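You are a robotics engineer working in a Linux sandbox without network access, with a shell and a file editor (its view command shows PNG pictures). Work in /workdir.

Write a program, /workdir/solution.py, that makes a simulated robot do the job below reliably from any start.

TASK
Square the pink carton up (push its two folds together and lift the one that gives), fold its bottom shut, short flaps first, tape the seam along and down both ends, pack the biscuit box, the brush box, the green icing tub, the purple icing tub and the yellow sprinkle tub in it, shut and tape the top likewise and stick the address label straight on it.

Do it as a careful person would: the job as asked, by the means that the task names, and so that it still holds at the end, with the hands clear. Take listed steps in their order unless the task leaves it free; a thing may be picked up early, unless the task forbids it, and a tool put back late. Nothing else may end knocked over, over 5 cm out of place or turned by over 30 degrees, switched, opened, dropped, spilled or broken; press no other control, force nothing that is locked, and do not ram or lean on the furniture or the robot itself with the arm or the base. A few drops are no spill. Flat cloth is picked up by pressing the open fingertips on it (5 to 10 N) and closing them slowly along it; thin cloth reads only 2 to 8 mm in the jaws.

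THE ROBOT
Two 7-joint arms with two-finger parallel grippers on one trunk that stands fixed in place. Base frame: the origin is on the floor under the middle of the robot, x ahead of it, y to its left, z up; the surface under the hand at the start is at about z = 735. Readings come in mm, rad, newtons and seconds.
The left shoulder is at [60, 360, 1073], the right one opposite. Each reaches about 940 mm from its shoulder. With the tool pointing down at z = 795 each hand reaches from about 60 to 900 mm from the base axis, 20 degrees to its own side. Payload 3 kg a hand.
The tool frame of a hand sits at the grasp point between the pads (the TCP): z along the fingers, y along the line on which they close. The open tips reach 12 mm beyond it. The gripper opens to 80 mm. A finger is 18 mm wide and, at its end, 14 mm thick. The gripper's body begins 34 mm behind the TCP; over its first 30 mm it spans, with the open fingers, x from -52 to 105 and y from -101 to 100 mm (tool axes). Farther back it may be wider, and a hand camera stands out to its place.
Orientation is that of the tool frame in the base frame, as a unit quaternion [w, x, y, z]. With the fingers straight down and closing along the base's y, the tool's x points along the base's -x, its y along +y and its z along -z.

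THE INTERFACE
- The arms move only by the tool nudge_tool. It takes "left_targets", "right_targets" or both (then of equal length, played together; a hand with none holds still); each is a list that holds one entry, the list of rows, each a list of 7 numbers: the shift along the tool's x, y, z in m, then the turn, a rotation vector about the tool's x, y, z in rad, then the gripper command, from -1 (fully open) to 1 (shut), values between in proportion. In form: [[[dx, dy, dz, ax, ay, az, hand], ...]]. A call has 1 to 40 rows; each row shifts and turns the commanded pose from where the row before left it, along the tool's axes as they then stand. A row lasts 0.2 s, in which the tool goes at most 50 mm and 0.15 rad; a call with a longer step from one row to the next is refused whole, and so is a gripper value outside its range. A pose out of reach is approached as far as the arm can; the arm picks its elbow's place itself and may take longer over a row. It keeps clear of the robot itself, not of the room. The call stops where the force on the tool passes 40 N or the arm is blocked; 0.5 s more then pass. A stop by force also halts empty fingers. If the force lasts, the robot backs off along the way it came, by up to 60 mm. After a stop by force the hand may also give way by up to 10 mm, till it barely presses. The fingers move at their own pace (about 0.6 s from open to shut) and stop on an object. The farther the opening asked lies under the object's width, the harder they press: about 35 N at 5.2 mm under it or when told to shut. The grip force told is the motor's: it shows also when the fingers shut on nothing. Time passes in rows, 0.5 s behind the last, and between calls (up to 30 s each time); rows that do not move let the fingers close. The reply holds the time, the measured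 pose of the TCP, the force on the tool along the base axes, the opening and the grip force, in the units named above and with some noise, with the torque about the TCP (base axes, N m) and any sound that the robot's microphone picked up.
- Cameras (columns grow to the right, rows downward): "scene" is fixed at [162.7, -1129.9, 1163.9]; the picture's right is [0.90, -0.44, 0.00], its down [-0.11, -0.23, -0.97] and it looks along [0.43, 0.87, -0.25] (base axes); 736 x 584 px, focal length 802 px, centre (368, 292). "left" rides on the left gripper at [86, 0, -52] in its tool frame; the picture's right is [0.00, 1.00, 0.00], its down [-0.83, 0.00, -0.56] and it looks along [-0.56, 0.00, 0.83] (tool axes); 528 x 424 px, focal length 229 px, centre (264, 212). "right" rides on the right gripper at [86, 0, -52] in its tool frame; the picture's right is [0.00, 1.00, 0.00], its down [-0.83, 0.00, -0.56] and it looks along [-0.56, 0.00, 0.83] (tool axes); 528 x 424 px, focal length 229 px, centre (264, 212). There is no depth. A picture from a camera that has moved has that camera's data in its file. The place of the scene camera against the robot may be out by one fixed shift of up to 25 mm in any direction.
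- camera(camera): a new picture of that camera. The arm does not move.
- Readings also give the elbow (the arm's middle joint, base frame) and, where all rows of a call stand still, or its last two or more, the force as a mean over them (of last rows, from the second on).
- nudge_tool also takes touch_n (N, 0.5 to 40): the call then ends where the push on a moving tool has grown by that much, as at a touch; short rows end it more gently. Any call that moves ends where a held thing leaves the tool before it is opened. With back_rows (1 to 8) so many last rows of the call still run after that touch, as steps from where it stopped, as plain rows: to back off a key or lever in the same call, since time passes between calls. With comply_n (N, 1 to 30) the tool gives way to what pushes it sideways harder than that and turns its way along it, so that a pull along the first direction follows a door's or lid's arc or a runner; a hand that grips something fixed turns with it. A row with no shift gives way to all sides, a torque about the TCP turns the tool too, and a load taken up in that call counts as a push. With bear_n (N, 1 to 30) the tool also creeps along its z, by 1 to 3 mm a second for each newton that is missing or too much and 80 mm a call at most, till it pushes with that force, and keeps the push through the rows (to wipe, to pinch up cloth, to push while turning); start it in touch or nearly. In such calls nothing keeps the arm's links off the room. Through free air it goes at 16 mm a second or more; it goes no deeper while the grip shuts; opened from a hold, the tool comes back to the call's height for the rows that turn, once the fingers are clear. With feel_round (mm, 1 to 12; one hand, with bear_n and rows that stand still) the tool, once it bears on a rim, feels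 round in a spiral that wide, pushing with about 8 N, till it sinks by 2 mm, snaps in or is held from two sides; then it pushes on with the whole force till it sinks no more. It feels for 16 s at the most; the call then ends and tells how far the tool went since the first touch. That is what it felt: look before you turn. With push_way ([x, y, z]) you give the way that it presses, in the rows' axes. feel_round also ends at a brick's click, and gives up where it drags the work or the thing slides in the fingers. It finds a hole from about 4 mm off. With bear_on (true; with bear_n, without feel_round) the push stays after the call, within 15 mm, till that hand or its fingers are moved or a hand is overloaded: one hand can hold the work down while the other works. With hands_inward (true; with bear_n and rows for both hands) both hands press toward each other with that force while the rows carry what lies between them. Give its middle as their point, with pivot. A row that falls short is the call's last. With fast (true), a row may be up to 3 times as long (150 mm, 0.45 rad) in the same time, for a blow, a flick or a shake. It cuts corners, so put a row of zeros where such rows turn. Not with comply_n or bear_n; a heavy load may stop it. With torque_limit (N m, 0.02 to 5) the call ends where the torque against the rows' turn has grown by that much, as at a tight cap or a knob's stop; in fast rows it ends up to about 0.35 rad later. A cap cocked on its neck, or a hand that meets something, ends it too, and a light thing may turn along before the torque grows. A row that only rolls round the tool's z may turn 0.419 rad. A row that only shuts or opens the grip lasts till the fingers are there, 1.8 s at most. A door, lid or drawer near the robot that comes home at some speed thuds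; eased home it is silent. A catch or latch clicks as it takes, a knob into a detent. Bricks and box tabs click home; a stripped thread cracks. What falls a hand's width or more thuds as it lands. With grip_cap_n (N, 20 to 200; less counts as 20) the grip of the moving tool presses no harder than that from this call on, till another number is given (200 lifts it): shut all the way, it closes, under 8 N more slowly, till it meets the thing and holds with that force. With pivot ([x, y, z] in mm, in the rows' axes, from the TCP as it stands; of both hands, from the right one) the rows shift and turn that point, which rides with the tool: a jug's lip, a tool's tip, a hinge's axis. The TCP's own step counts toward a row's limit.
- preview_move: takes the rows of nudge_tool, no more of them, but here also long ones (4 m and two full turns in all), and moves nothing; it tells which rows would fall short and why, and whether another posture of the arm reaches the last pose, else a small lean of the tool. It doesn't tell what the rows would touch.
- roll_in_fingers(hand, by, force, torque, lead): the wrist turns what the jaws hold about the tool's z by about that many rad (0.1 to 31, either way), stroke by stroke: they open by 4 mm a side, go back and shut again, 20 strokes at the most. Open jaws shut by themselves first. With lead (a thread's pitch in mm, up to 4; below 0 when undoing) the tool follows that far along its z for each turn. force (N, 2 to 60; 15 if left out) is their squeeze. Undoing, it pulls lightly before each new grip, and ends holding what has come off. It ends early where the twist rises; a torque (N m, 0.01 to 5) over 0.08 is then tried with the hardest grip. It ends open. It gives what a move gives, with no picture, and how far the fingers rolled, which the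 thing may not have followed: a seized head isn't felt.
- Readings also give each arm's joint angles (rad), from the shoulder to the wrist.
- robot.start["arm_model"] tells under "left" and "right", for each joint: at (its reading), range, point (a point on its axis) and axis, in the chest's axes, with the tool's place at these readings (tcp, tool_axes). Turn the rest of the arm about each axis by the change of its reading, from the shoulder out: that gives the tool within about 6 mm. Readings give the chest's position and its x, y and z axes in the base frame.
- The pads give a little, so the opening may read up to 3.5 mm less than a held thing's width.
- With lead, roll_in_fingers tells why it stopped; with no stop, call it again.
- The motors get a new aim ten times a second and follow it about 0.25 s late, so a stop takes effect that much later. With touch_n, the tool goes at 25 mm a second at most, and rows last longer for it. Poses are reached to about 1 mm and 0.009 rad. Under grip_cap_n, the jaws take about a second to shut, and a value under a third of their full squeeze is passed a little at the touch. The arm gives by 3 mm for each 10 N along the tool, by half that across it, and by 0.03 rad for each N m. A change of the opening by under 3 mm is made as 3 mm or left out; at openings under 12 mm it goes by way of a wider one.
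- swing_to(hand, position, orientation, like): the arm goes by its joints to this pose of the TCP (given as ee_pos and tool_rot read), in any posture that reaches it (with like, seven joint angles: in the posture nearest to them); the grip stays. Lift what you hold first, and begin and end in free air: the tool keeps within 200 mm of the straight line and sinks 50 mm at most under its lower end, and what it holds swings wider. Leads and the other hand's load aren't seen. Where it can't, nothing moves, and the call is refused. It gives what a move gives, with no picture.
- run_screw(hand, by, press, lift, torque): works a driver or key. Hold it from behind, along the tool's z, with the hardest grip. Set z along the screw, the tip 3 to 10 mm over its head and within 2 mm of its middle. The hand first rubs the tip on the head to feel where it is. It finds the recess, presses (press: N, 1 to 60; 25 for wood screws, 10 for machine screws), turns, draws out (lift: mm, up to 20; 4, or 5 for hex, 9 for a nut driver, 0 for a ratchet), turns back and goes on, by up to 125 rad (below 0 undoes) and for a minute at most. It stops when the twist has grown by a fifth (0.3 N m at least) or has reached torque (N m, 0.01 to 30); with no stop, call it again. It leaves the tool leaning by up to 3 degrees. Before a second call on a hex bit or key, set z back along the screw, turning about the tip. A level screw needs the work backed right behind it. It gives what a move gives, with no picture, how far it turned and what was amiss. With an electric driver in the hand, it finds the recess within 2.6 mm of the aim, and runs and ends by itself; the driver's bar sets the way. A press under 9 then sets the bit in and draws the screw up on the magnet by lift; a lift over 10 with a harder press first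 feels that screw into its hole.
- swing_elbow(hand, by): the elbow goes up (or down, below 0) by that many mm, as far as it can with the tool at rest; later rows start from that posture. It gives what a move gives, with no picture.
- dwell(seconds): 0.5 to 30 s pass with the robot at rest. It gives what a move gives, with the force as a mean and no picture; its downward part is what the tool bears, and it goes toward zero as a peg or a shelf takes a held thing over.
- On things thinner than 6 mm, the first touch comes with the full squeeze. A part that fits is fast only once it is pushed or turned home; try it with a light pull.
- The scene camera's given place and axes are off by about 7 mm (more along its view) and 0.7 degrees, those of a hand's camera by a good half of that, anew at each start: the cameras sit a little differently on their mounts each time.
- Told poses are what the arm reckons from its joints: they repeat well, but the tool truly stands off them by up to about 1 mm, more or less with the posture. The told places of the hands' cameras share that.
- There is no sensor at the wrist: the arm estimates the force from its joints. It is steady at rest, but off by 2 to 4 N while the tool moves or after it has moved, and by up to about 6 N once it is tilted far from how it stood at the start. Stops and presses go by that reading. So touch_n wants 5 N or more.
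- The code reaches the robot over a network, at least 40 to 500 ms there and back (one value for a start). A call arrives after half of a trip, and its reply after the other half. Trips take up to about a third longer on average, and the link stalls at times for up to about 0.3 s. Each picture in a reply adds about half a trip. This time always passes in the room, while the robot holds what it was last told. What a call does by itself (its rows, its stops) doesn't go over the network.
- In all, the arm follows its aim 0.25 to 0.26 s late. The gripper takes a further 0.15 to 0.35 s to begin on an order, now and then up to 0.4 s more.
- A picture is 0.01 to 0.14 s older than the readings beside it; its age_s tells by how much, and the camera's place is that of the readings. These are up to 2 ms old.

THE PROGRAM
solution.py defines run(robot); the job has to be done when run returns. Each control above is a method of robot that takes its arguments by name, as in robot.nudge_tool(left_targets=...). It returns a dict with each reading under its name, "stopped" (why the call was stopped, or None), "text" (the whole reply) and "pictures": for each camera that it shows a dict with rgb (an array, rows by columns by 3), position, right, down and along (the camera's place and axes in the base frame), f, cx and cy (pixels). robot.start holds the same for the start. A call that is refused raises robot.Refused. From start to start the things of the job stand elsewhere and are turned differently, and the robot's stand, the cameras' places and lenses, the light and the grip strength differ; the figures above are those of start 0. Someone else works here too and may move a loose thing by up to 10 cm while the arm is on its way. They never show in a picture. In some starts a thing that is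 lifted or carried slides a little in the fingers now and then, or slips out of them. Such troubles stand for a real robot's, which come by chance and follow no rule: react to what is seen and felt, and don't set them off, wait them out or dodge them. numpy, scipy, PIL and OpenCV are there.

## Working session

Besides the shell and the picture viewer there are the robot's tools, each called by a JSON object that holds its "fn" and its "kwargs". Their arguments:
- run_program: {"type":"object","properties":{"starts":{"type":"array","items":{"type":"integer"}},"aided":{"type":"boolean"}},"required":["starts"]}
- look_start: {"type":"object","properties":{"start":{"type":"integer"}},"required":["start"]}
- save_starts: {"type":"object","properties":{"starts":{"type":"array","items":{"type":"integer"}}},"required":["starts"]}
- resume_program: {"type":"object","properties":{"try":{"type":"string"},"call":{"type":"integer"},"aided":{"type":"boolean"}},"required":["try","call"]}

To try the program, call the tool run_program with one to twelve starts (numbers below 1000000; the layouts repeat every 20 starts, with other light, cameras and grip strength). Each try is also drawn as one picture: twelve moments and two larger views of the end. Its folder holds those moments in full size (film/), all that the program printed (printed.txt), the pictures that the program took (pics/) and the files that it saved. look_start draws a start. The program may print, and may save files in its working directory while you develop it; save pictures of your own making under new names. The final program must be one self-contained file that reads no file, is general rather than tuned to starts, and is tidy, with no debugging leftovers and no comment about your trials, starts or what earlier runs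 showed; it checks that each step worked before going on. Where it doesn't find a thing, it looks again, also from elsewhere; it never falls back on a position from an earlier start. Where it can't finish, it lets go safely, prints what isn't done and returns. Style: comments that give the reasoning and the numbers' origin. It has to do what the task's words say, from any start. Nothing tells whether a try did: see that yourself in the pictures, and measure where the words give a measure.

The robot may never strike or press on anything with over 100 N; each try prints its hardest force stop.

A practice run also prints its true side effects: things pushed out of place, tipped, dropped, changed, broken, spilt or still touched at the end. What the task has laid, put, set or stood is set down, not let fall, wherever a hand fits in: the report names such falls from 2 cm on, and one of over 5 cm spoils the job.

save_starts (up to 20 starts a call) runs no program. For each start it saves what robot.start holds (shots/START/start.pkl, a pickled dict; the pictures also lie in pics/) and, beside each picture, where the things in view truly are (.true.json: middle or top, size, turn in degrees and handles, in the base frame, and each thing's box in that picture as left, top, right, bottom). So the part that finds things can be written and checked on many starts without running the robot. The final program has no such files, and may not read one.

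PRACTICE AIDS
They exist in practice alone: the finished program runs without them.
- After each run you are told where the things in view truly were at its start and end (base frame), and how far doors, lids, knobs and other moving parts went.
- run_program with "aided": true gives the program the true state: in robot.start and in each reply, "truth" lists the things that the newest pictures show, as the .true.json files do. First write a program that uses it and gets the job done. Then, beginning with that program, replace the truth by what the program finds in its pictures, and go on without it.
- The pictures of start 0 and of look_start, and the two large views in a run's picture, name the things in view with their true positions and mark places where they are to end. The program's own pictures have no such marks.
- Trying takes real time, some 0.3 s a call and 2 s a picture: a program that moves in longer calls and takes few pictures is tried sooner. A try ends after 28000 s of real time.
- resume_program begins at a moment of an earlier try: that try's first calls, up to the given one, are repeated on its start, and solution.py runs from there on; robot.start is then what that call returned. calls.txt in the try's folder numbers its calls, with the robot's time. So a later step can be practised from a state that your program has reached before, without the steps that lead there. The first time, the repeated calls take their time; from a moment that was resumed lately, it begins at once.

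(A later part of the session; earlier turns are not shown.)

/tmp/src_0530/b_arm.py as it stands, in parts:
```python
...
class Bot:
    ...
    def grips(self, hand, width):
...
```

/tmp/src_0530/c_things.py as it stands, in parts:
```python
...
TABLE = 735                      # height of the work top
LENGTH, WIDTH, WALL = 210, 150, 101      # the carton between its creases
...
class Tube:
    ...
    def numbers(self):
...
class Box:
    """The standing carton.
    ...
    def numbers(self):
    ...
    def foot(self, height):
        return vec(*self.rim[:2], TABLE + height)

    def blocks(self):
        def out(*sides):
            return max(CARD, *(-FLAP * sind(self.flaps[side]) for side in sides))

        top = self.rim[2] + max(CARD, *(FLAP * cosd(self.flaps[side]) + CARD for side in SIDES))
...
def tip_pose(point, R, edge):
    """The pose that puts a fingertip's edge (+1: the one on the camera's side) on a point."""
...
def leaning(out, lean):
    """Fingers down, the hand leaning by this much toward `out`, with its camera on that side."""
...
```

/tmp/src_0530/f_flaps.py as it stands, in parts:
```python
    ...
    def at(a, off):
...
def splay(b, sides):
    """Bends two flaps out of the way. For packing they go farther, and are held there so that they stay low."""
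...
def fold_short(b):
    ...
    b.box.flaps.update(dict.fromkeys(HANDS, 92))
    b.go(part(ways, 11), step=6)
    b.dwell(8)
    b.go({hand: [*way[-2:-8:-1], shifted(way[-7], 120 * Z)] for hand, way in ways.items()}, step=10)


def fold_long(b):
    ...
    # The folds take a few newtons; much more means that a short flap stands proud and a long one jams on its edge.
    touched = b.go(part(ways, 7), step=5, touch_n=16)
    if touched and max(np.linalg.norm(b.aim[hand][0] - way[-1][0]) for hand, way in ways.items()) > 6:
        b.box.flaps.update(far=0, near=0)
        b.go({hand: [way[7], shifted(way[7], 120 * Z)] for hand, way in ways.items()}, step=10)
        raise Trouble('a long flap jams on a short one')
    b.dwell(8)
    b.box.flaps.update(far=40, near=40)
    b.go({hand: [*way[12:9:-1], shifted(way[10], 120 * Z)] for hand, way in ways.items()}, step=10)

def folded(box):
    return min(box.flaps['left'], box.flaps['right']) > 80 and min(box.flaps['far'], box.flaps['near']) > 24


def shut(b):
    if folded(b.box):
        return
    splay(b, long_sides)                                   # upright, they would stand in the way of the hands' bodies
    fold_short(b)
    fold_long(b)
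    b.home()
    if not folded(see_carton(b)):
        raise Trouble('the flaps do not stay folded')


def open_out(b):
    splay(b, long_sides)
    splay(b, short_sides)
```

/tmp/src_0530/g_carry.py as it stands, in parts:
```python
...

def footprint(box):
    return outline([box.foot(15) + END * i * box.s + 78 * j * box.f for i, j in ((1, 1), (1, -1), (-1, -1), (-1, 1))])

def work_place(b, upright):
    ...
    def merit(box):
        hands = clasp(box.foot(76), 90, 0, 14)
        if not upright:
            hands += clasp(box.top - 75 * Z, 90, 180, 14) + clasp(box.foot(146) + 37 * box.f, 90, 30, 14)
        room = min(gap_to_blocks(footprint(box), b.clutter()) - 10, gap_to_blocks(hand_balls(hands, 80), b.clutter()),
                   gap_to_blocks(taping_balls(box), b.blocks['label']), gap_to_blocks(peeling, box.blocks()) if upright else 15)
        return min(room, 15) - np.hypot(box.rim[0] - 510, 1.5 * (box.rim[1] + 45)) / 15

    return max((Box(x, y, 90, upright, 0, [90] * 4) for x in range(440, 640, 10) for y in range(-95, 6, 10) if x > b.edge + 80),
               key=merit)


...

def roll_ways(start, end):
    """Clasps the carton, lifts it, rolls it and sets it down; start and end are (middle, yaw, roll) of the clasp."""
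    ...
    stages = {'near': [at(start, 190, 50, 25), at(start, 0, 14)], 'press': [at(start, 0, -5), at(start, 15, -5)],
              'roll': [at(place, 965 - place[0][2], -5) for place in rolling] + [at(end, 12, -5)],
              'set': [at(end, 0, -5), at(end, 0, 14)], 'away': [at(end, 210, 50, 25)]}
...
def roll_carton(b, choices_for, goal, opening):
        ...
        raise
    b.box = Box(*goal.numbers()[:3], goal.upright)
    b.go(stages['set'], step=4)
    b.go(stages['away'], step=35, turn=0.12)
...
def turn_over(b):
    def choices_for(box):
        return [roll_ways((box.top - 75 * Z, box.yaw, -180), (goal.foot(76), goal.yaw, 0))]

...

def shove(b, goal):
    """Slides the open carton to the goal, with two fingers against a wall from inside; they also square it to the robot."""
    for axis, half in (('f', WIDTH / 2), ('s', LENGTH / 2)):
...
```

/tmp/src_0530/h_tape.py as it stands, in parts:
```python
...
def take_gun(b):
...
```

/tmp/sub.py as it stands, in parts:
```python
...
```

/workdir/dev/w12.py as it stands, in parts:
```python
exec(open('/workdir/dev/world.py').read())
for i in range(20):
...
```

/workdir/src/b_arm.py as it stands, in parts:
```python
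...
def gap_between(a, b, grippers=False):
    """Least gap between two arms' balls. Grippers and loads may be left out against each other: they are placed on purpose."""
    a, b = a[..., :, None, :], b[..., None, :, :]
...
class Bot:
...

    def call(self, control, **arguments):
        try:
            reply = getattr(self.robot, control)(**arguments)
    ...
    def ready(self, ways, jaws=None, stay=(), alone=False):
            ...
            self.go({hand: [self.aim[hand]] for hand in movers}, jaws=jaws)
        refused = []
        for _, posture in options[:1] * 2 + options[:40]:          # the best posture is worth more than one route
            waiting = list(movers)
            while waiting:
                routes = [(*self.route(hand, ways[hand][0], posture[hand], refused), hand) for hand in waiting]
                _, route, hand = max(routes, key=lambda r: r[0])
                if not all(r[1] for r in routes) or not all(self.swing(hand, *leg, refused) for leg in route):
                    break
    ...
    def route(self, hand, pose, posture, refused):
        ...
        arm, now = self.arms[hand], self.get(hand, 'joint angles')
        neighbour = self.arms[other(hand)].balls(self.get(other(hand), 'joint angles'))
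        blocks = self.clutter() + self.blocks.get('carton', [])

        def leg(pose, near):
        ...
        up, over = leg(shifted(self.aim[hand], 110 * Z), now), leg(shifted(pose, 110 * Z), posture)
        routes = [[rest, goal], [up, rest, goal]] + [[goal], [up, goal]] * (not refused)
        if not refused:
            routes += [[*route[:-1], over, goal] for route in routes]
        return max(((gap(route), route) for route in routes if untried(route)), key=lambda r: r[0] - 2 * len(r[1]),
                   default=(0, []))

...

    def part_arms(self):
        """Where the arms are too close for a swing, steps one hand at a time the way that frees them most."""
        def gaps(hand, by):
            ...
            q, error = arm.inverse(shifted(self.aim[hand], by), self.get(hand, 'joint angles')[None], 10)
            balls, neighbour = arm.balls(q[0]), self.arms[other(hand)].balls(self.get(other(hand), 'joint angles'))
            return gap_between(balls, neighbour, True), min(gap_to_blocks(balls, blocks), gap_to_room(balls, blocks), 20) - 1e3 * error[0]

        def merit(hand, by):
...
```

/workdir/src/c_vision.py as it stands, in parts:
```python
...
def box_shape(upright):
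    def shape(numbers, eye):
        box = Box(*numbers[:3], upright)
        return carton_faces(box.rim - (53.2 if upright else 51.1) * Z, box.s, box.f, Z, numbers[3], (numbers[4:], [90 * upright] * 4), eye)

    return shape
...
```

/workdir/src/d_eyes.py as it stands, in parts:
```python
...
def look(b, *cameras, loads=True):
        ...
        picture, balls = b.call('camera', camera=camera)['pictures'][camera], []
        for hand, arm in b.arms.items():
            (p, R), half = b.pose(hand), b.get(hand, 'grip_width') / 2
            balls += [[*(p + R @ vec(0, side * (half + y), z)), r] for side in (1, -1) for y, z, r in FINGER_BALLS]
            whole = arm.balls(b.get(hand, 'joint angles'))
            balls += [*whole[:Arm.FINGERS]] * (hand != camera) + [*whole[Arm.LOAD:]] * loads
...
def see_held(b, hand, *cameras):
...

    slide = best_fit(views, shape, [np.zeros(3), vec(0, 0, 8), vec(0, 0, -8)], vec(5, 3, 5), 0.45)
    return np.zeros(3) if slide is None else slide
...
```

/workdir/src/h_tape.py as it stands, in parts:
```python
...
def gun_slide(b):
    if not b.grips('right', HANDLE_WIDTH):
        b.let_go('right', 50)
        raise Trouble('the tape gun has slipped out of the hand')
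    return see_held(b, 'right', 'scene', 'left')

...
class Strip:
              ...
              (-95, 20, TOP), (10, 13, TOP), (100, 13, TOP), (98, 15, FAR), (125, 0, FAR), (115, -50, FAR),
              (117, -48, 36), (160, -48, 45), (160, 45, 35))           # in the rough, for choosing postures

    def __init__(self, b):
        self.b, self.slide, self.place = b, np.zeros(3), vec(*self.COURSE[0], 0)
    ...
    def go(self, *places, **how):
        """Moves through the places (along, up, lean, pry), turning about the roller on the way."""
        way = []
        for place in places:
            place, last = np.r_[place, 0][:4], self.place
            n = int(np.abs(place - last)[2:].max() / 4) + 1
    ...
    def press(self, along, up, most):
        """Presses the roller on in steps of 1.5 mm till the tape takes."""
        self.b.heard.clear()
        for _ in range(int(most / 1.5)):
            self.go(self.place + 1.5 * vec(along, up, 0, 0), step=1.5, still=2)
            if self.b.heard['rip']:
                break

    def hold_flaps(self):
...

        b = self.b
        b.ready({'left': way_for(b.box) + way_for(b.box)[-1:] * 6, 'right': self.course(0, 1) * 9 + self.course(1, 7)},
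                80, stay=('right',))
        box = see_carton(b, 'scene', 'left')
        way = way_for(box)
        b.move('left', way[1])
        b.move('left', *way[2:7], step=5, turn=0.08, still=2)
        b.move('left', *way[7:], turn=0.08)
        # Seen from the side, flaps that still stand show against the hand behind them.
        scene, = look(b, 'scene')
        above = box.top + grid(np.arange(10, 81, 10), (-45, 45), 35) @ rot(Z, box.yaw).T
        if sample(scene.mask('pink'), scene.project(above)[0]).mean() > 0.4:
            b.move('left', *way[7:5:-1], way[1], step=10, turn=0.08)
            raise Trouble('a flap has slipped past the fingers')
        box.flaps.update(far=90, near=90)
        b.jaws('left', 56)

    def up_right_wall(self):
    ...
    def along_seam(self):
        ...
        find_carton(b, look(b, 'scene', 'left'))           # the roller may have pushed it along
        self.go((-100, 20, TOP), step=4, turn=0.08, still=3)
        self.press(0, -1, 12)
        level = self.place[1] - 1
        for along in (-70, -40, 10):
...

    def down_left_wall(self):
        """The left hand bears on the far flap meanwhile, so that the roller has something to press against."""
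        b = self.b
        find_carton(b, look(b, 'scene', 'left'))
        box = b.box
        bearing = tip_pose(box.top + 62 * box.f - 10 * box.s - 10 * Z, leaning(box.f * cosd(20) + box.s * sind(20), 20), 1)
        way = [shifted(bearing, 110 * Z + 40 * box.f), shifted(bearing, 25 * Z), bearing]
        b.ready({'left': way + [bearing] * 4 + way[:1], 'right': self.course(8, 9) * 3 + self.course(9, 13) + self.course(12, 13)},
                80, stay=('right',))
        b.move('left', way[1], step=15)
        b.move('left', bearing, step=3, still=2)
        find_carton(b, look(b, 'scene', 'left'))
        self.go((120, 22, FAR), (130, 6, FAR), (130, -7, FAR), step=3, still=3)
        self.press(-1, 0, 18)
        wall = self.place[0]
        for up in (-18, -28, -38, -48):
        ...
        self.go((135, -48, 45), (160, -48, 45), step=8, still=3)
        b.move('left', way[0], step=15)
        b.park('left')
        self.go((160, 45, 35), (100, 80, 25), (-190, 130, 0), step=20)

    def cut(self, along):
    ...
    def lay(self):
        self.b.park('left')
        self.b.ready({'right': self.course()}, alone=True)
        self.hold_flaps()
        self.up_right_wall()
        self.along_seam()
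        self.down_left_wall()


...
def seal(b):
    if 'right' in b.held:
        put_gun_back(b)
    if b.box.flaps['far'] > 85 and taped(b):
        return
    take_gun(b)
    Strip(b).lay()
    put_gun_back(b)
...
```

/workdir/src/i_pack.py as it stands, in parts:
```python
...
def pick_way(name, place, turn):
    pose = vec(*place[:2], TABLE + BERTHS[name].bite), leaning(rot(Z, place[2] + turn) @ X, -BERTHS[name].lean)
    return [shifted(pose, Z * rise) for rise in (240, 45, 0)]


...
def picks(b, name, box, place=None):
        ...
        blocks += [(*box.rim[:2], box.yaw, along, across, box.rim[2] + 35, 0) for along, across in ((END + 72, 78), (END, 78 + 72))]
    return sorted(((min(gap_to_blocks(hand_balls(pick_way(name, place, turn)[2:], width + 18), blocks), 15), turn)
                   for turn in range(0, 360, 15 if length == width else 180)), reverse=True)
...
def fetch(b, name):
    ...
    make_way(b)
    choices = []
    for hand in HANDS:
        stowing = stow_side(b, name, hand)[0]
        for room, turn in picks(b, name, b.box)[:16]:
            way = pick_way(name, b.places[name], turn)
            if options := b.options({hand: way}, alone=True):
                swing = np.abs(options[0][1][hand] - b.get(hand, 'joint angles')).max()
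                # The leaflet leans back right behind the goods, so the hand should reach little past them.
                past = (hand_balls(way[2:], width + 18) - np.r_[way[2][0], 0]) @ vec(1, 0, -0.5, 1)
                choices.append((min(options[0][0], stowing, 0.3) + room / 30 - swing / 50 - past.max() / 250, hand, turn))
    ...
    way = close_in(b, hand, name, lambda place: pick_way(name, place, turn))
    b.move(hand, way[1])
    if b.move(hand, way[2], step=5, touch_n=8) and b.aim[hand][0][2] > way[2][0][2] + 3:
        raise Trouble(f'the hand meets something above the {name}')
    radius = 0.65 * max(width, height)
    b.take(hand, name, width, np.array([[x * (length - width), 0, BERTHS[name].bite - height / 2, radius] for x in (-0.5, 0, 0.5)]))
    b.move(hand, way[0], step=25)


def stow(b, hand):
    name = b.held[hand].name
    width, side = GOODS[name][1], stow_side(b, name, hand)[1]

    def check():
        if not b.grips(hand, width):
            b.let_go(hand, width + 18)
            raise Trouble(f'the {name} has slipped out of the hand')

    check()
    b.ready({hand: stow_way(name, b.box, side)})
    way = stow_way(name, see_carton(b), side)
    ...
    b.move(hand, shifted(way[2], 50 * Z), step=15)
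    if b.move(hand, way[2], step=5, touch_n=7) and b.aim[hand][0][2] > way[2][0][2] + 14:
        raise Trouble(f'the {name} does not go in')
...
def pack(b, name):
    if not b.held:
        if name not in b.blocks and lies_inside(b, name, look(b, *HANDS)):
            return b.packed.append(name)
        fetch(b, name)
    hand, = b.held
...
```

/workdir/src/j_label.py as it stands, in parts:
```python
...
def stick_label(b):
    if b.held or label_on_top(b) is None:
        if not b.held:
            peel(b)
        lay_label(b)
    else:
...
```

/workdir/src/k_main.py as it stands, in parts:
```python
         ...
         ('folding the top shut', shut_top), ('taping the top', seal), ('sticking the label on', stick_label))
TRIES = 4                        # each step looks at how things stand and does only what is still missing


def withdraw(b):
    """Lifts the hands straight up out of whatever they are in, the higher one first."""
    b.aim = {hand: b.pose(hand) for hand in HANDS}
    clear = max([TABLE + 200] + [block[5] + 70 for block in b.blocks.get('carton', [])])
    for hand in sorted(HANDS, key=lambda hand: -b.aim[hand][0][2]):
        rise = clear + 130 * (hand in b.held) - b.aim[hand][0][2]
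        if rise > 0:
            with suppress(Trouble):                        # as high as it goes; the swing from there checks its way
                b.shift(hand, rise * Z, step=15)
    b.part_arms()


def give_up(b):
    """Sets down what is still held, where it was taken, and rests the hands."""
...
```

```bash
cd /workdir; cat > /tmp/ed1.py <<'EOF'
exec(open('/tmp/sub.py').read())
# ---- arm
sub('b_arm.py', "        refused = []\n", "        refused = {hand: [] for hand in movers}\n")
sub('b_arm.py', "self.route(hand, ways[hand][0], posture[hand], refused), hand)", "self.route(hand, ways[hand][0], posture[hand], refused[hand]), hand)")
sub('b_arm.py', "self.swing(hand, *leg, refused) for", "self.swing(hand, *leg, refused[hand]) for")
sub('b_arm.py', """        routes = [[rest, goal], [up, rest, goal]] + [[goal], [up, goal]] * (not refused)
        if not refused:
            routes += [[*route[:-1], over, goal] for route in routes]
""", """        routes = [[rest, goal], [up, rest, goal]]
        if all(np.abs(posture - ends[7:]).max() > 0.5 for ends in refused):
            routes += [[goal], [up, goal]]
        routes += [[*route[:-1], over, goal] for route in routes]
""")
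sub('b_arm.py', """    def part_arms(self):
""", """    def withdraw(self):
        \"\"\"Lifts the hands straight up out of whatever they are in: empty ones first, and of those the higher one.\"\"\"
        self.aim = {hand: self.pose(hand) for hand in HANDS}
        clear = max([TABLE + 200] + [block[5] + 70 for block in self.blocks.get('carton', [])])
        for _ in range(2):
            for hand in sorted(HANDS, key=lambda hand: (hand in self.held, -self.aim[hand][0][2])):
                with suppress(Trouble):                    # as high as it goes; the swing from there checks its way
                    self.lift(hand, clear + 130 * (hand in self.held))
            self.part_arms()

    def lift(self, hand, height):
        \"\"\"Straight up toward this height, as far as the other arm leaves room.\"\"\"
        arm, rises = self.arms[hand], np.arange(0, max(height - self.aim[hand][0][2], 0) + 10, 15)
        track, _ = arm.follow(self.get(hand, 'joint angles')[None], [shifted(self.aim[hand], rise * Z) for rise in rises])
        gaps = gap_between(arm.balls(track[:, 0]), self.balls(other(hand)), True)
        if rise := rises[np.logical_and.accumulate(gaps > min(gaps[0] - 2, 10))][-1]:
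            self.shift(hand, rise * Z, step=15)

    def part_arms(self):
""")
sub('b_arm.py', """    def call(self, control, **arguments):
""", """    def balls(self, hand):
        return self.arms[hand].balls(self.get(hand, 'joint angles'))

    def call(self, control, **arguments):
""")
sub('b_arm.py', """        neighbour = self.arms[other(hand)].balls(self.get(other(hand), 'joint angles'))
        blocks = self.clutter() + self.blocks.get('carton', [])
""", """        neighbour, blocks = self.balls(other(hand)), self.clutter() + self.blocks.get('carton', [])
""")
sub('b_arm.py', """            balls, neighbour = arm.balls(q[0]), self.arms[other(hand)].balls(self.get(other(hand), 'joint angles'))
            return gap_between(balls, neighbour, True), min(gap_to_blocks(balls, blocks), gap_to_room(balls, blocks), 20) - 1e3 * error[0]
""", """            balls = arm.balls(q[0])
            room = min(gap_to_blocks(balls, blocks), gap_to_room(balls, blocks), 20) - 1e3 * error[0]
            return gap_between(balls, self.balls(other(hand)), True), room
""")
sub('d_eyes.py', "        for hand, arm in b.arms.items():\n            (p, R), half", "        for hand in HANDS:\n            (p, R), half")
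sub('d_eyes.py', "whole = arm.balls(b.get(hand, 'joint angles'))", "whole = b.balls(hand)")
sub('d_eyes.py', "vec(5, 3, 5), 0.45)", "vec(5, 3, 5), 0.2)")
sub('k_main.py', '''def withdraw(b):
    """Lifts the hands straight up out of whatever they are in, the higher one first."""
    b.aim = {hand: b.pose(hand) for hand in HANDS}
    clear = max([TABLE + 200] + [block[5] + 70 for block in b.blocks.get('carton', [])])
    for hand in sorted(HANDS, key=lambda hand: -b.aim[hand][0][2]):
        rise = clear + 130 * (hand in b.held) - b.aim[hand][0][2]
        if rise > 0:
            with suppress(Trouble):                        # as high as it goes; the swing from there checks its way
                b.shift(hand, rise * Z, step=15)
    b.part_arms()


''', '')
sub('k_main.py', "            withdraw(b)\n", "            b.withdraw()\n")
sub('k_main.py', "TRIES = 4 ", "TRIES = 6 ")

# ---- flaps
sub('f_flaps.py', """    b.go(part(ways, 11), step=6)
    b.dwell(8)
    b.go({hand: [*way[-2:-8:-1], shifted(way[-7], 120 * Z)] for hand, way in ways.items()}, step=10)
""", """    b.go(part(ways, 11, 14), step=6)
    # A flap that comes down on the goods is bent no farther, but the other one is.
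    if b.go(part(ways, 14), step=6, touch_n=14 if b.box.upright else 30):
        free = min(HANDS, key=lambda hand: np.linalg.norm(b.get(hand, 'contact_force')))
        b.move(free, *(pose for pose in ways[free][14:] if pose[0][2] < b.aim[free][0][2]), step=6, touch_n=14)
    b.dwell(8)
    b.go({hand: [*(max(pose, b.aim[hand], key=lambda pose: pose[0][2]) for pose in way[18:12:-1]), shifted(way[13], 120 * Z)]
          for hand, way in ways.items()}, step=10)
""")
sub('f_flaps.py', """    touched = b.go(part(ways, 7), step=5, touch_n=16)
    if touched and max(np.linalg.norm(b.aim[hand][0] - way[-1][0]) for hand, way in ways.items()) > 6:
        b.box.flaps.update(far=0, near=0)
""", """    if b.go(part(ways, 7, 13), step=5, touch_n=16):
        b.box.flaps.update(left=70, right=70, far=0, near=0)
""")
sub('f_flaps.py', """        raise Trouble('a long flap jams on a short one')
""", """        raise Trouble('a long flap jams on a short one')
    b.go(part(ways, 13), step=5)
""")
sub('f_flaps.py', """def folded(box):
    return min(box.flaps['left'], box.flaps['right']) > 80 and min(box.flaps['far'], box.flaps['near']) > 24


def shut(b):
    if folded(b.box):
        return
    splay(b, long_sides)                                   # upright, they would stand in the way of the hands' bodies
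    fold_short(b)
    fold_long(b)
    b.home()
    if not folded(see_carton(b)):
        raise Trouble('the flaps do not stay folded')


def open_out(b):
""", """def shut(b):
    def least(*flaps):
        return min(b.box.flaps[flap] for flap in flaps)

    recentre(b)
    if least('left', 'right') < 88:
        splay(b, long_sides)                               # upright, they would stand in the way of the hands' bodies
        fold_short(b)
    # Each pressing adds to the creases' set. The empty carton is light, so its flaps have to lie flatter to be caught.
    for _ in range(3):
        if least('far', 'near') < (27 if b.box.upright else 35):
            fold_long(b)
            b.home()
            see_carton(b)
    if least('far', 'near') < 22:
        raise Trouble('the flaps do not stay folded')


def open_out(b):
    recentre(b)
""")

# ---- carry
sub('g_carry.py', """        hands = clasp(box.foot(76), 90, 0, 14)
        if not upright:
            hands += clasp(box.top - 75 * Z, 90, 180, 14) + clasp(box.foot(146) + 37 * box.f, 90, 30, 14)
""", """        hands = clasp(box.foot(CLASP), 90, 0, 14)
        if not upright:
            hands += clasp(box.top - CLASP * Z, 90, 180, 14) + clasp(box.foot(146) + 37 * box.f, 90, 30, 14)
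""")
sub('g_carry.py', """        return min(room, 15) - np.hypot(box.rim[0] - 510, 1.5 * (box.rim[1] + 45)) / 15

    return max((Box(x, y, 90, upright, 0, [90] * 4) for x in range(440, 640, 10) for y in range(-95, 6, 10) if x > b.edge + 80),
               key=merit)
""", """        return min(room, 15) - np.hypot(box.rim[0] - 510, 1.5 * (box.rim[1] + (55 if upright else 45))) / 15

    boxes = [Box(x, y, 90, upright, 0, [90] * 4) for x in range(440, 640, 10) for y in range(-95, 6, 10) if x > b.edge + 80]
    return Box(*max(boxes, key=merit).numbers()[:3], upright)
""")
sub('g_carry.py', """def footprint(box):
""", """CLASP = 88                       # how far from its bottom the carton is held; lower, the wrists would meet the feeder


def footprint(box):
""")
sub('g_carry.py', "def roll_ways(start, end):", "def roll_ways(start, end, height=965):")
sub('g_carry.py', "at(place, 965 - place[0][2], -5)", "at(place, height - place[0][2], -5)")
sub('g_carry.py', "    b.box = Box(*goal.numbers()[:3], goal.upright)\n", "    b.box = goal\n")
sub('g_carry.py', "roll_ways((box.top - 75 * Z, box.yaw, -180), (goal.foot(76), goal.yaw, 0))", "roll_ways((box.top - (CLASP - 1) * Z, box.yaw, -180), (goal.foot(CLASP), goal.yaw, 0))")
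sub('g_carry.py', """def shove(b, goal):
""", """def recentre(b):
    \"\"\"Lifts a carton that has been moved away back to its work place, unless splayed flaps cover its end walls.\"\"\"
    def choices_for(box):
        return [roll_ways((box.rim - 16 * Z, box.yaw, 0), (goal.rim - 16 * Z, goal.yaw, 0), box.rim[2])]

    goal = work_place(b, b.box.upright)
    goal.flaps = b.box.flaps
    if min(goal.flaps[side] for side in HANDS) > -15 and (np.linalg.norm(goal.rim - b.box.rim) > 40 or abs(b.box.yaw - 90) > 12):
        roll_carton(b, choices_for, goal, 80)


def shove(b, goal):
""")

# ---- tape
sub('h_tape.py', """    if not b.grips('right', HANDLE_WIDTH):
        b.let_go('right', 50)
        raise Trouble('the tape gun has slipped out of the hand')
""", """    b.check_hold('right')
""")
sub('h_tape.py', """        way = []
        for place in places:
""", """        self.b.check_hold('right')
        way = []
        for place in places:
""")
sub('h_tape.py', '''till the tape takes."""
        self.b.heard.clear()
''', '''till the tape takes, or till the push has grown by 14 N."""
        self.b.heard.clear()
        before = self.b.get('right', 'contact_force')
''')
sub('h_tape.py', """            if self.b.heard['rip']:
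""", """            if self.b.heard['rip'] or np.linalg.norm(self.b.get('right', 'contact_force') - before) > 14:
""")
sub('h_tape.py', """        # Seen from the side, flaps that still stand show against the hand behind them.
        scene, = look(b, 'scene')
        above = box.top + grid(np.arange(10, 81, 10), (-45, 45), 35) @ rot(Z, box.yaw).T
        if sample(scene.mask('pink'), scene.project(above)[0]).mean() > 0.4:
            b.move('left', *way[7:5:-1], way[1], step=10, turn=0.08)
            raise Trouble('a flap has slipped past the fingers')
        box.flaps.update(far=90, near=90)
        b.jaws('left', 56)
""", """        # A flap that is missed still stands, and shows from the side against the hand; or it has pushed the carton off.
        box.flaps.update(far=90, near=90)
        views, above = look(b, 'scene', 'left'), box.top + grid(np.arange(10, 81, 10), (-45, 45), 35) @ rot(Z, box.yaw).T
        standing = sample(views[0].mask('pink'), views[0].project(above)[0]).mean(1).max() > 0.5
        if standing or find_carton(b, views) and np.linalg.norm(b.box.rim - box.rim) > 15:
            b.box.flaps.update(far=40, near=40)
            b.move('left', *way[7:5:-1], way[1], step=10, turn=0.08)
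            raise Trouble('a flap has slipped past the fingers')
        b.box = box                                        # the look from above was the finer one
        b.jaws('left', 56)
""")
sub('h_tape.py', """        self.go((-100, 20, TOP), step=4, turn=0.08, still=3)
        self.press(0, -1, 12)
""", """        self.go((-96, 20, TOP), step=4, turn=0.08, still=3)
        self.press(0, -1, 21)
""")
sub('h_tape.py', '''    def down_left_wall(self):
        """The left hand bears on the far flap meanwhile, so that the roller has something to press against."""
        b = self.b
        find_carton(b, look(b, 'scene', 'left'))
        box = b.box
        bearing = tip_pose(box.top + 62 * box.f - 10 * box.s - 10 * Z, leaning(box.f * cosd(20) + box.s * sind(20), 20), 1)
        way = [shifted(bearing, 110 * Z + 40 * box.f), shifted(bearing, 25 * Z), bearing]
        b.ready({'left': way + [bearing] * 4 + way[:1], 'right': self.course(8, 9) * 3 + self.course(9, 13) + self.course(12, 13)},
                80, stay=('right',))
        b.move('left', way[1], step=15)
        b.move('left', bearing, step=3, still=2)
        find_carton(b, look(b, 'scene', 'left'))
        self.go((120, 22, FAR), (130, 6, FAR), (130, -7, FAR), step=3, still=3)
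        self.press(-1, 0, 18)
''', '''    def bear(self):
        """The left hand bears on the far flap, so that the roller has something to press against. Returns its way off."""
        b, box = self.b, self.b.box
        lean = np.interp(box.rim[0], (500, 570), (20, 7))              # far out, the arm cannot lean the hand so much
        bearing = tip_pose(box.top + 62 * box.f - 10 * box.s - 10 * Z, leaning(rot(Z, 20) @ box.f, lean), 1)
        way = [shifted(bearing, 110 * Z + 40 * box.f), shifted(bearing, 25 * Z), bearing]
        try:
            b.ready({'left': way + [bearing] * 4 + way[:1],
                     'right': self.course(8, 9) * 3 + self.course(9, 13) + self.course(12, 13)}, 80, stay=('right',))
        except Trouble:                                    # a strip half laid is better ended without that help
            return []
        b.move('left', way[1], step=15)
        b.move('left', bearing, step=3, still=2)
        return way[:1]

    def down_left_wall(self):
        b = self.b
        find_carton(b, look(b, 'scene', 'left'))
        way_off = self.bear()
        find_carton(b, look(b, 'scene', 'left'))
        self.go((120, 22, FAR), (130, 6, FAR), (130, -7, FAR), step=3, still=3)
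        self.press(-1, 0, 24)
''')
sub('h_tape.py', """        b.move('left', way[0], step=15)
        b.park('left')
        self.go((160, 45, 35), (100, 80, 25), (-190, 130, 0), step=20)
""", """        b.move('left', *way_off, step=15)
        b.park('left')
        self.go((160, 45, 35), (100, 80, 25), self.CLEAR, step=20)
""")
sub('h_tape.py', """           # in the rough, for choosing postures
""", """           # in the rough, for choosing postures
    CLEAR = (-190, 130, 0)                                             # from here the arm can swing freely
""")
sub('h_tape.py', """        self.b.park('left')
        self.b.ready({'right': self.course()}, alone=True)
        self.hold_flaps()
        self.up_right_wall()
        self.along_seam()
        self.down_left_wall()
""", """        b = self.b
        b.park('left')
        b.ready({'right': self.course()}, alone=True)
        try:
            self.hold_flaps()
            self.up_right_wall()
            self.along_seam()
            self.down_left_wall()
        except Trouble:
            b.withdraw()
            if b.held:
                b.park('left')
                b.move('right', rolling(b.box, *self.CLEAR), step=20)
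            raise
""")
sub('h_tape.py', """    if b.box.flaps['far'] > 85 and taped(b):
        return
    take_gun(b)
""", """    if b.box.flaps['far'] > 85:
        if taped(b):
            return
        b.box.flaps.update(far=60, near=60)                # without tape they may have come up again
        see_carton(b)
    shut(b)
    take_gun(b)
""")
sub('h_tape.py', "    if 'right' in b.held:\n        put_gun_back(b)\n", "    if b.held:\n        put_gun_back(b)\n        survey(b)\n")

# ---- pack
sub('i_pack.py', """    return [shifted(pose, Z * rise) for rise in (240, 45, 0)]
""", """    drawn_back = np.clip(place[0] - 720, 0, 150) * X       # far out, the arm does not reach as high
    return [shifted(pose, 240 * Z - drawn_back), *(shifted(pose, Z * rise) for rise in (140, 45, 0))]
""")
sub('i_pack.py', "hand_balls(pick_way(name, place, turn)[2:], width + 18)", "hand_balls(pick_way(name, place, turn)[3:], width + 18)")
sub('i_pack.py', """    choices = []
    for hand in HANDS:
        stowing = stow_side(b, name, hand)[0]
        for room, turn in picks(b, name, b.box)[:16]:
            way = pick_way(name, b.places[name], turn)
            if options := b.options({hand: way}, alone=True):
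""", """    choices, turns = [], picks(b, name, b.box)
    for hand in HANDS:
        stowing = stow_side(b, name, hand)[0]
        for room, turn in turns:
            way = pick_way(name, b.places[name], turn)
            if room >= min(turns[0][0] - 3, 8) and (options := b.options({hand: way}, alone=True)):
""")
sub('i_pack.py', "past = (hand_balls(way[2:], width + 18) - np.r_[way[2][0], 0])", "past = (hand_balls(way[3:], width + 18) - np.r_[way[3][0], 0])")
sub('i_pack.py', """    b.move(hand, way[1])
    if b.move(hand, way[2], step=5, touch_n=8) and b.aim[hand][0][2] > way[2][0][2] + 3:
""", """    b.move(hand, way[2])
    if b.move(hand, way[3], step=5, touch_n=8) and b.aim[hand][0][2] > way[3][0][2] + 3:
""")
sub('i_pack.py', "    b.move(hand, way[0], step=25)\n", "    b.move(hand, way[1], way[0], step=25)\n")
sub('i_pack.py', """    width, side = GOODS[name][1], stow_side(b, name, hand)[1]

    def check():
        if not b.grips(hand, width):
            b.let_go(hand, width + 18)
            raise Trouble(f'the {name} has slipped out of the hand')

    check()
""", """    width, side = GOODS[name][1], stow_side(b, name, hand)[1]
    b.check_hold(hand)
""")
sub('i_pack.py', "    check()\n", "    b.check_hold(hand)\n")
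sub('i_pack.py', "way[2][0][2] + 14:", "way[2][0][2] + 24:")
sub('i_pack.py', """        if name not in b.blocks and lies_inside(b, name, look(b, *HANDS)):
            return b.packed.append(name)
""", """        # What has slipped out of the hand and is not seen on the work top may have dropped in.
        if name not in b.blocks or gap_to_blocks(footprint(b.box).mean(0)[None], b.blocks[name]) < 60:
            b.home()
            if lies_inside(b, name, look(b, *HANDS)):
                b.blocks.pop(name, None)
                return b.packed.append(name)
""")
sub('j_label.py', """    if b.held or label_on_top(b) is None:
        if not b.held:
""", """    if b.held or label_on_top(b) is None:
        if not b.held:
            recentre(b)
""")
EOF
python3 /tmp/ed1.py && dev/b.sh && python3 dev/undef.py; grep -n "withdraw\|grips" src/*.py
```

```text
undefined set()
unused {'__init__', '_'}
long [(827, 139), (1727, 132), (1806, 132), (2052, 181), (2053, 224), (2055, 177), (2070, 161), (2071, 193), (2080, 152), (2089, 137), (2095, 197), (2100, 239), (2104, 150), (2105, 173), (2110, 195), (2115, 158)]
src/b_arm.py:342:    def withdraw(self):
src/h_tape.py:213:            b.withdraw()
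src/k_main.py:35:            b.withdraw()
```

```bash
cd /workdir; cat > /tmp/ed2.py <<'EOF'
exec(open('/tmp/sub.py').read())
sub('i_pack.py', "gap_to_blocks(footprint(b.box).mean(0)[None], b.blocks[name]) < 60:", "b.box.surrounds(b.places[name]):")
sub('c_things.py', """        return vec(*self.rim[:2], TABLE + height)
""", """        return vec(*self.rim[:2], TABLE + height)

    def surrounds(self, place):
        off = vec(*place[:2], 0) - self.rim
        return abs(off @ self.s) < LENGTH / 2 and abs(off @ self.f) < WIDTH / 2
""")
sub('b_arm.py', '''"""Least gap between two arms' balls. Grippers and loads may be left out against each other: they are placed on purpose."""''', '''"""Least gap between two arms' balls. Grippers and loads, placed on purpose, may be left out against each other."""''')
sub('c_vision.py', """        return carton_faces(box.rim - (53.2 if upright else 51.1) * Z, box.s, box.f, Z, numbers[3], (numbers[4:], [90 * upright] * 4), eye)
""", """        middle = box.rim - (53.2 if upright else 51.1) * Z
        return carton_faces(middle, box.s, box.f, Z, numbers[3], (numbers[4:], [90 * upright] * 4), eye)
""")
EOF
python3 /tmp/ed2.py && dev/b.sh && python3 dev/undef.py; cat dev/fake.py | head -60
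```

```text
undefined set()
unused {'_', '__init__'}
long [(1732, 132), (1811, 132), (2057, 181), (2058, 224), (2060, 177), (2075, 161), (2076, 193), (2085, 152), (2094, 137), (2100, 197), (2105, 239), (2109, 150), (2110, 173), (2115, 195), (2120, 158)]
"""Dry run of solution.py on a robot that only integrates its rows: finds crashes, tells nothing about physics."""
import sys,pickle,copy,time
exec(open('/workdir/dev/off2.py').read().replace("_LOG = sys.stdout","_LOG = open('/tmp/fake.log','w')"))
A=vec
exec(open('/workdir/dev/truths.py').read())
class Fake:
    class Refused(Exception): pass
    def __init__(s,i):
        s.start=pickle.load(open(f'/workdir/shots/{i}/start.pkl','rb')); s.T=list(things(i).values()); s.start['truth']=s.T
        s.r={k:v for k,v in s.start.items() if k not in('pictures','truth')}; s.r.update(text='',stopped=None); s.n=0
        s.arms={h:Arm(s.start['arm_model'][h],vec(*s.start['chest position']),sd) for h,sd in zip(HANDS,(1,-1))}
    def pose(s,h):
        w,x,y,z=s.r[h+'_tool_rot']; return vec(*s.r[h+'_ee_pos']),Rotation.from_quat([x,y,z,w]).as_matrix()
    def put(s,h,p,R,q=None):
        x,y,z,w=Rotation.from_matrix(R).as_quat(); s.r[h+'_ee_pos']=p; s.r[h+'_tool_rot']=[w,x,y,z]
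        s.r[h+'_joint angles']=s.arms[h].inverse((p,R),np.array([s.r[h+'_joint angles'] if q is None else q]))[0][0]
    def reply(s,dt): s.n+=1; s.r['t']+=dt; return dict(s.r)
    def nudge_tool(s,**k):
        for h in HANDS:
            for row in k.get(h+'_targets',[[]])[0]:
                assert np.linalg.norm(row[:3])<=0.05 and np.linalg.norm(row[3:6])<=0.15 and abs(row[6])<=1,row
                p,R=s.pose(h); s.put(h,p+R@vec(*row[:3])*1000,R@Rotation.from_rotvec(row[3:6]).as_matrix()); s.r[h+'_grip_width']=40*(1-row[6]); n=len(k[h+'_targets'][0])
        return s.reply(0.2*n+0.8)
    def swing_to(s,hand,position,orientation,like):
        w,x,y,z=orientation; s.put(hand,vec(*position),Rotation.from_quat([x,y,z,w]).as_matrix(),like); return s.reply(3)
    def dwell(s,seconds): return s.reply(seconds)
    def camera(s,camera): return dict(s.reply(0.3),truth=s.T,pictures={camera:s.start['pictures'][camera]})
if __name__=='__main__':
    _wp=work_place
    def work_place(b,up):
        b.fake=_wp(b,up); return b.fake
    def see_box(b):
        if hasattr(b,'fake') and (not hasattr(b,'box') or b.box.upright!=b.fake.upright): b.box=b.fake
        return b.box
    for i in sys.argv[1:]:
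        f=Fake(int(i)); t=time.time(); run(f); builtins_print('calls',f.n,'sim',round(f.r['t']),'cpu',round(time.time()-t))
```

```bash
cd /workdir; cat > dev/fake.py <<'EOF'
"""Dry run on a robot that only integrates its rows, with the eyes stubbed: finds crashes, tells nothing about physics."""
import sys, random
exec(open('/workdir/dev/world.py').read())
class Fake:
    class Refused(Exception): pass
    def __init__(s,i,p):
        s.start=Rb(i).start; s.p=p; s.rng=random.Random(i)
        s.r={k:v for k,v in s.start.items() if k not in('pictures','truth')}; s.r.update(text='',stopped=None); s.n=0
        s.arms={h:Arm(s.start['arm_model'][h],vec(*s.start['chest position']),sd) for h,sd in zip(HANDS,(1,-1))}
    def pose(s,h):
        w,x,y,z=s.r[h+'_tool_rot']; return vec(*s.r[h+'_ee_pos']),Rotation.from_quat([x,y,z,w]).as_matrix()
    def put(s,h,p,R,q=None):
        x,y,z,w=Rotation.from_matrix(R).as_quat(); s.r[h+'_ee_pos']=p; s.r[h+'_tool_rot']=[w,x,y,z]
        s.r[h+'_joint angles']=s.arms[h].inverse((p,R),np.array([s.r[h+'_joint angles'] if q is None else q]))[0][0]
    def reply(s,dt,**k): s.n+=1; s.r['t']+=dt; return dict(s.r,**k)
    def nudge_tool(s,**k):
        stop=s.rng.random()<(s.p*10 if 'touch_n' in k else s.p)
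        for h in HANDS:
            rows=k.get(h+'_targets',[[]])[0]
            for row in rows[:len(rows)//2] if stop else rows:
                assert np.linalg.norm(row[:3])<=0.05 and np.linalg.norm(row[3:6])<=0.15 and abs(row[6])<=1,row
                p,R=s.pose(h); s.put(h,p+R@vec(*row[:3])*1000,R@Rotation.from_rotvec(row[3:6]).as_matrix()); s.r[h+'_grip_width']=max(40*(1-row[6]),W[0])
        return s.reply(1, **({'stopped':'fake stop'} if stop else {}))
    def swing_to(s,hand,position,orientation,like):
        if s.rng.random()<10*s.p: raise s.Refused('fake')
        w,x,y,z=orientation; s.put(hand,vec(*position),Rotation.from_quat([x,y,z,w]).as_matrix(),like); return s.reply(3)
    def dwell(s,seconds): return s.reply(seconds)
    def camera(s,camera): return dict(s.reply(0.3),pictures={camera:s.start['pictures'][camera]})
W=[10]
_take=Bot.take
def take(s,hand,name,width,balls):
    W[0]=width; _take(s,hand,name,width,balls)
Bot.take=take
def find_carton(b,views):
    if b.tube is None: b.tube=WORLD.tube
    if b.box and FK.rng.random()<0.02: b.box=Box(b.box.rim[0]+40,b.box.rim[1]+40,b.box.yaw,b.box.upright,0,list(b.box.flaps.values())); print('moved')
    b.blocks['carton']=(b.box or b.tube).blocks(); return True
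def find(b,name,views): note(b,name,b.places.get(name,WORLD.places.get(name))); return True
def learn_mounts(b,views): b.lessons=1; b.edge=WORLD.edge
def see_held(b,*a): return np.zeros(3)
def lies_inside(b,n,v): return len(v)==1
_taped=taped
def taped(b): _taped(b); return True
def label_on_top(b): b.home(); return vec(0,0,90) if 'label' in b.packed else None
def make_room(b,flat): return False
_drag=Bot.drag
Bot.drag=lambda *a: None
_co=carry_out
def carry_out(b,words,step):
    print('==',words,FK.n,round(time.time()-T0),flush=True); return _co(b,words,step)
_sample=sample
for a in sys.argv[1:]:
    i,p=a.split(':'); WORLD=world(int(i)); FK=Fake(int(i),float(p)); T0=time.time(); run(FK)
EOF
(timeout 550 python3 dev/fake.py 3:0 > /tmp/f1.txt 2>&1 &  timeout 550 python3 dev/fake.py 5:0.012 > /tmp/f2.txt 2>&1; wait); cat /tmp/f1.txt; echo; cat /tmp/f2.txt
```

```text
== finding the things 0 0
== squaring the carton up 13 0
== standing it bottom up 35 1
== folding the bottom shut 49 4
== taping the bottom 97 5
== turning the carton over 212 6
== opening its top out 227 7
== packing the green icing tub 253 8
== packing the purple icing tub 300 10
== packing the yellow sprinkle tub 326 10
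== packing the biscuit box 349 11
== packing the brush box 372 12
== folding the top shut 396 12
== taping the top 453 14
== sticking the label on 568 15
The carton is packed, taped and labelled.

== finding the things 0 0
== squaring the carton up 13 0
While squaring the carton up: a hand meets something beside the carton.
While squaring the carton up: fake stop.
== standing it bottom up 59 1
== folding the bottom shut 73 4
moved
== taping the bottom 135 6
== turning the carton over 262 7
== opening its top out 277 8
== packing the green icing tub 310 9
== packing the purple icing tub 336 10
== packing the yellow sprinkle tub 360 11
== packing the biscuit box 384 13
== packing the brush box 408 13
== folding the top shut 432 14
== taping the top 471 15
While taping the top: fake stop.
== sticking the label on 570 17
While sticking the label on: fake stop.
The carton is packed, taped and labelled.
```

```bash
cd /workdir; (timeout 550 python3 dev/fake.py 1:0.03 7:0.03 14:0.03 > /tmp/f1.txt 2>&1 &  timeout 550 python3 dev/fake.py 9:0.02 12:0.02 17:0.02 > /tmp/f2.txt 2>&1; wait); grep -v "^==" /tmp/f1.txt /tmp/f2.txt | cut -d: -f2- | sort | uniq -c | sort -rn | cut -c1-200
```

```text
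      7 While taping the bottom: fake stop.
      6 moved
      5 While taping the top: fake stop.
      5 While packing the green icing tub: the green icing tub does not go in.
      4 While packing the brush box: fake stop.
      4 While packing the biscuit box: fake stop.
      4 While folding the top shut: fake stop.
      4 While folding the bottom shut: the arms find no way to their places.
      3 While packing the yellow sprinkle tub: fake stop.
      3 While packing the brush box: the hand meets something above the brush box.
      3 While packing the biscuit box: the hand meets something above the biscuit box.
      3 While folding the top shut: the arms find no way to their places.
      3 While folding the top shut: a long flap jams on a short one.
      3 The carton is packed, taped and labelled.
      2 While sticking the label on: fake stop.
      2 While squaring the carton up: a hand meets something beside the carton.
      2 While packing the yellow sprinkle tub: the hand meets something above the yellow sprinkle tub.
      2 While packing the green icing tub: fake stop.
      2 While opening its top out: the arms find no way to their places.
      2 While folding the bottom shut: fake stop.
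      2 While folding the bottom shut: a long flap jams on a short one.
      2 While finding the things: the arms find no way to their places.
      1 While taping the top: the arms find no way to their places.
      1 While taping the bottom: the fingers meet something beside the handle.
      1 While taping the bottom: the arms find no way to their places.
      1 While sticking the label on: the arms find no way to their places.
      1 While standing it bottom up: the arms find no way to their places.
      1 While standing it bottom up: fake stop.
      1 While squaring the carton up: the arms find no way to their places.
      1 While squaring the carton up: fake stop.
      1 While packing the purple icing tub: the hand meets something above the purple icing tub.
      1 While packing the purple icing tub: the arms find no way to their places.
      1 While packing the purple icing tub: fake stop.
      1 While packing the green icing tub: the hand meets something above the green icing tub.
      1 While packing the brush box: the brush box does not go in.
      1 While packing the brush box: the arms find no way to their places.
      1 While packing the biscuit box: the biscuit box does not go in.
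      1 While packing the biscuit box: the arms find no way to their places.
      1 While folding the bottom shut: the carton has been moved.
      1 TypeError: 'NoneType' object is not subscriptable
      1 Traceback (most recent call last):
      1 Not done: folding the top shut, taping the top, sticking the label on.
      1   File "<string>", line 99, in note
      1   File "<string>", line 95, in block
      1   File "<string>", line 42, in run
      1   File "<string>", line 31, in carry_out
      1   File "<string>", line 195, in survey
      1   File "/workdir/dev/fake.py", line 53, in <module>
      1   File "/workdir/dev/fake.py", line 50, in carry_out
      1   File "/workdir/dev/fake.py", line 38, in find
      1     print('==',words,FK.n,round(time.time()-T0),flush=True); return _co(b,words,step)
      1     i,p=a.split(':'); WORLD=world(int(i)); FK=Fake(int(i),float(p)); T0=time.time(); run(FK)
      1     def find(b,name,views): note(b,name,b.places.get(name,WORLD.places.get(name))); return True
      1                             ~~~~^^^^^^^^^^^^^^^^^^^^^^^^^^^^^^^^^^^^^^^^^^^^^^^^^^
      1                                                                     ~~~^^^^^^^^^^^^^^
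      1                                                                                      ~~~^^^^
```

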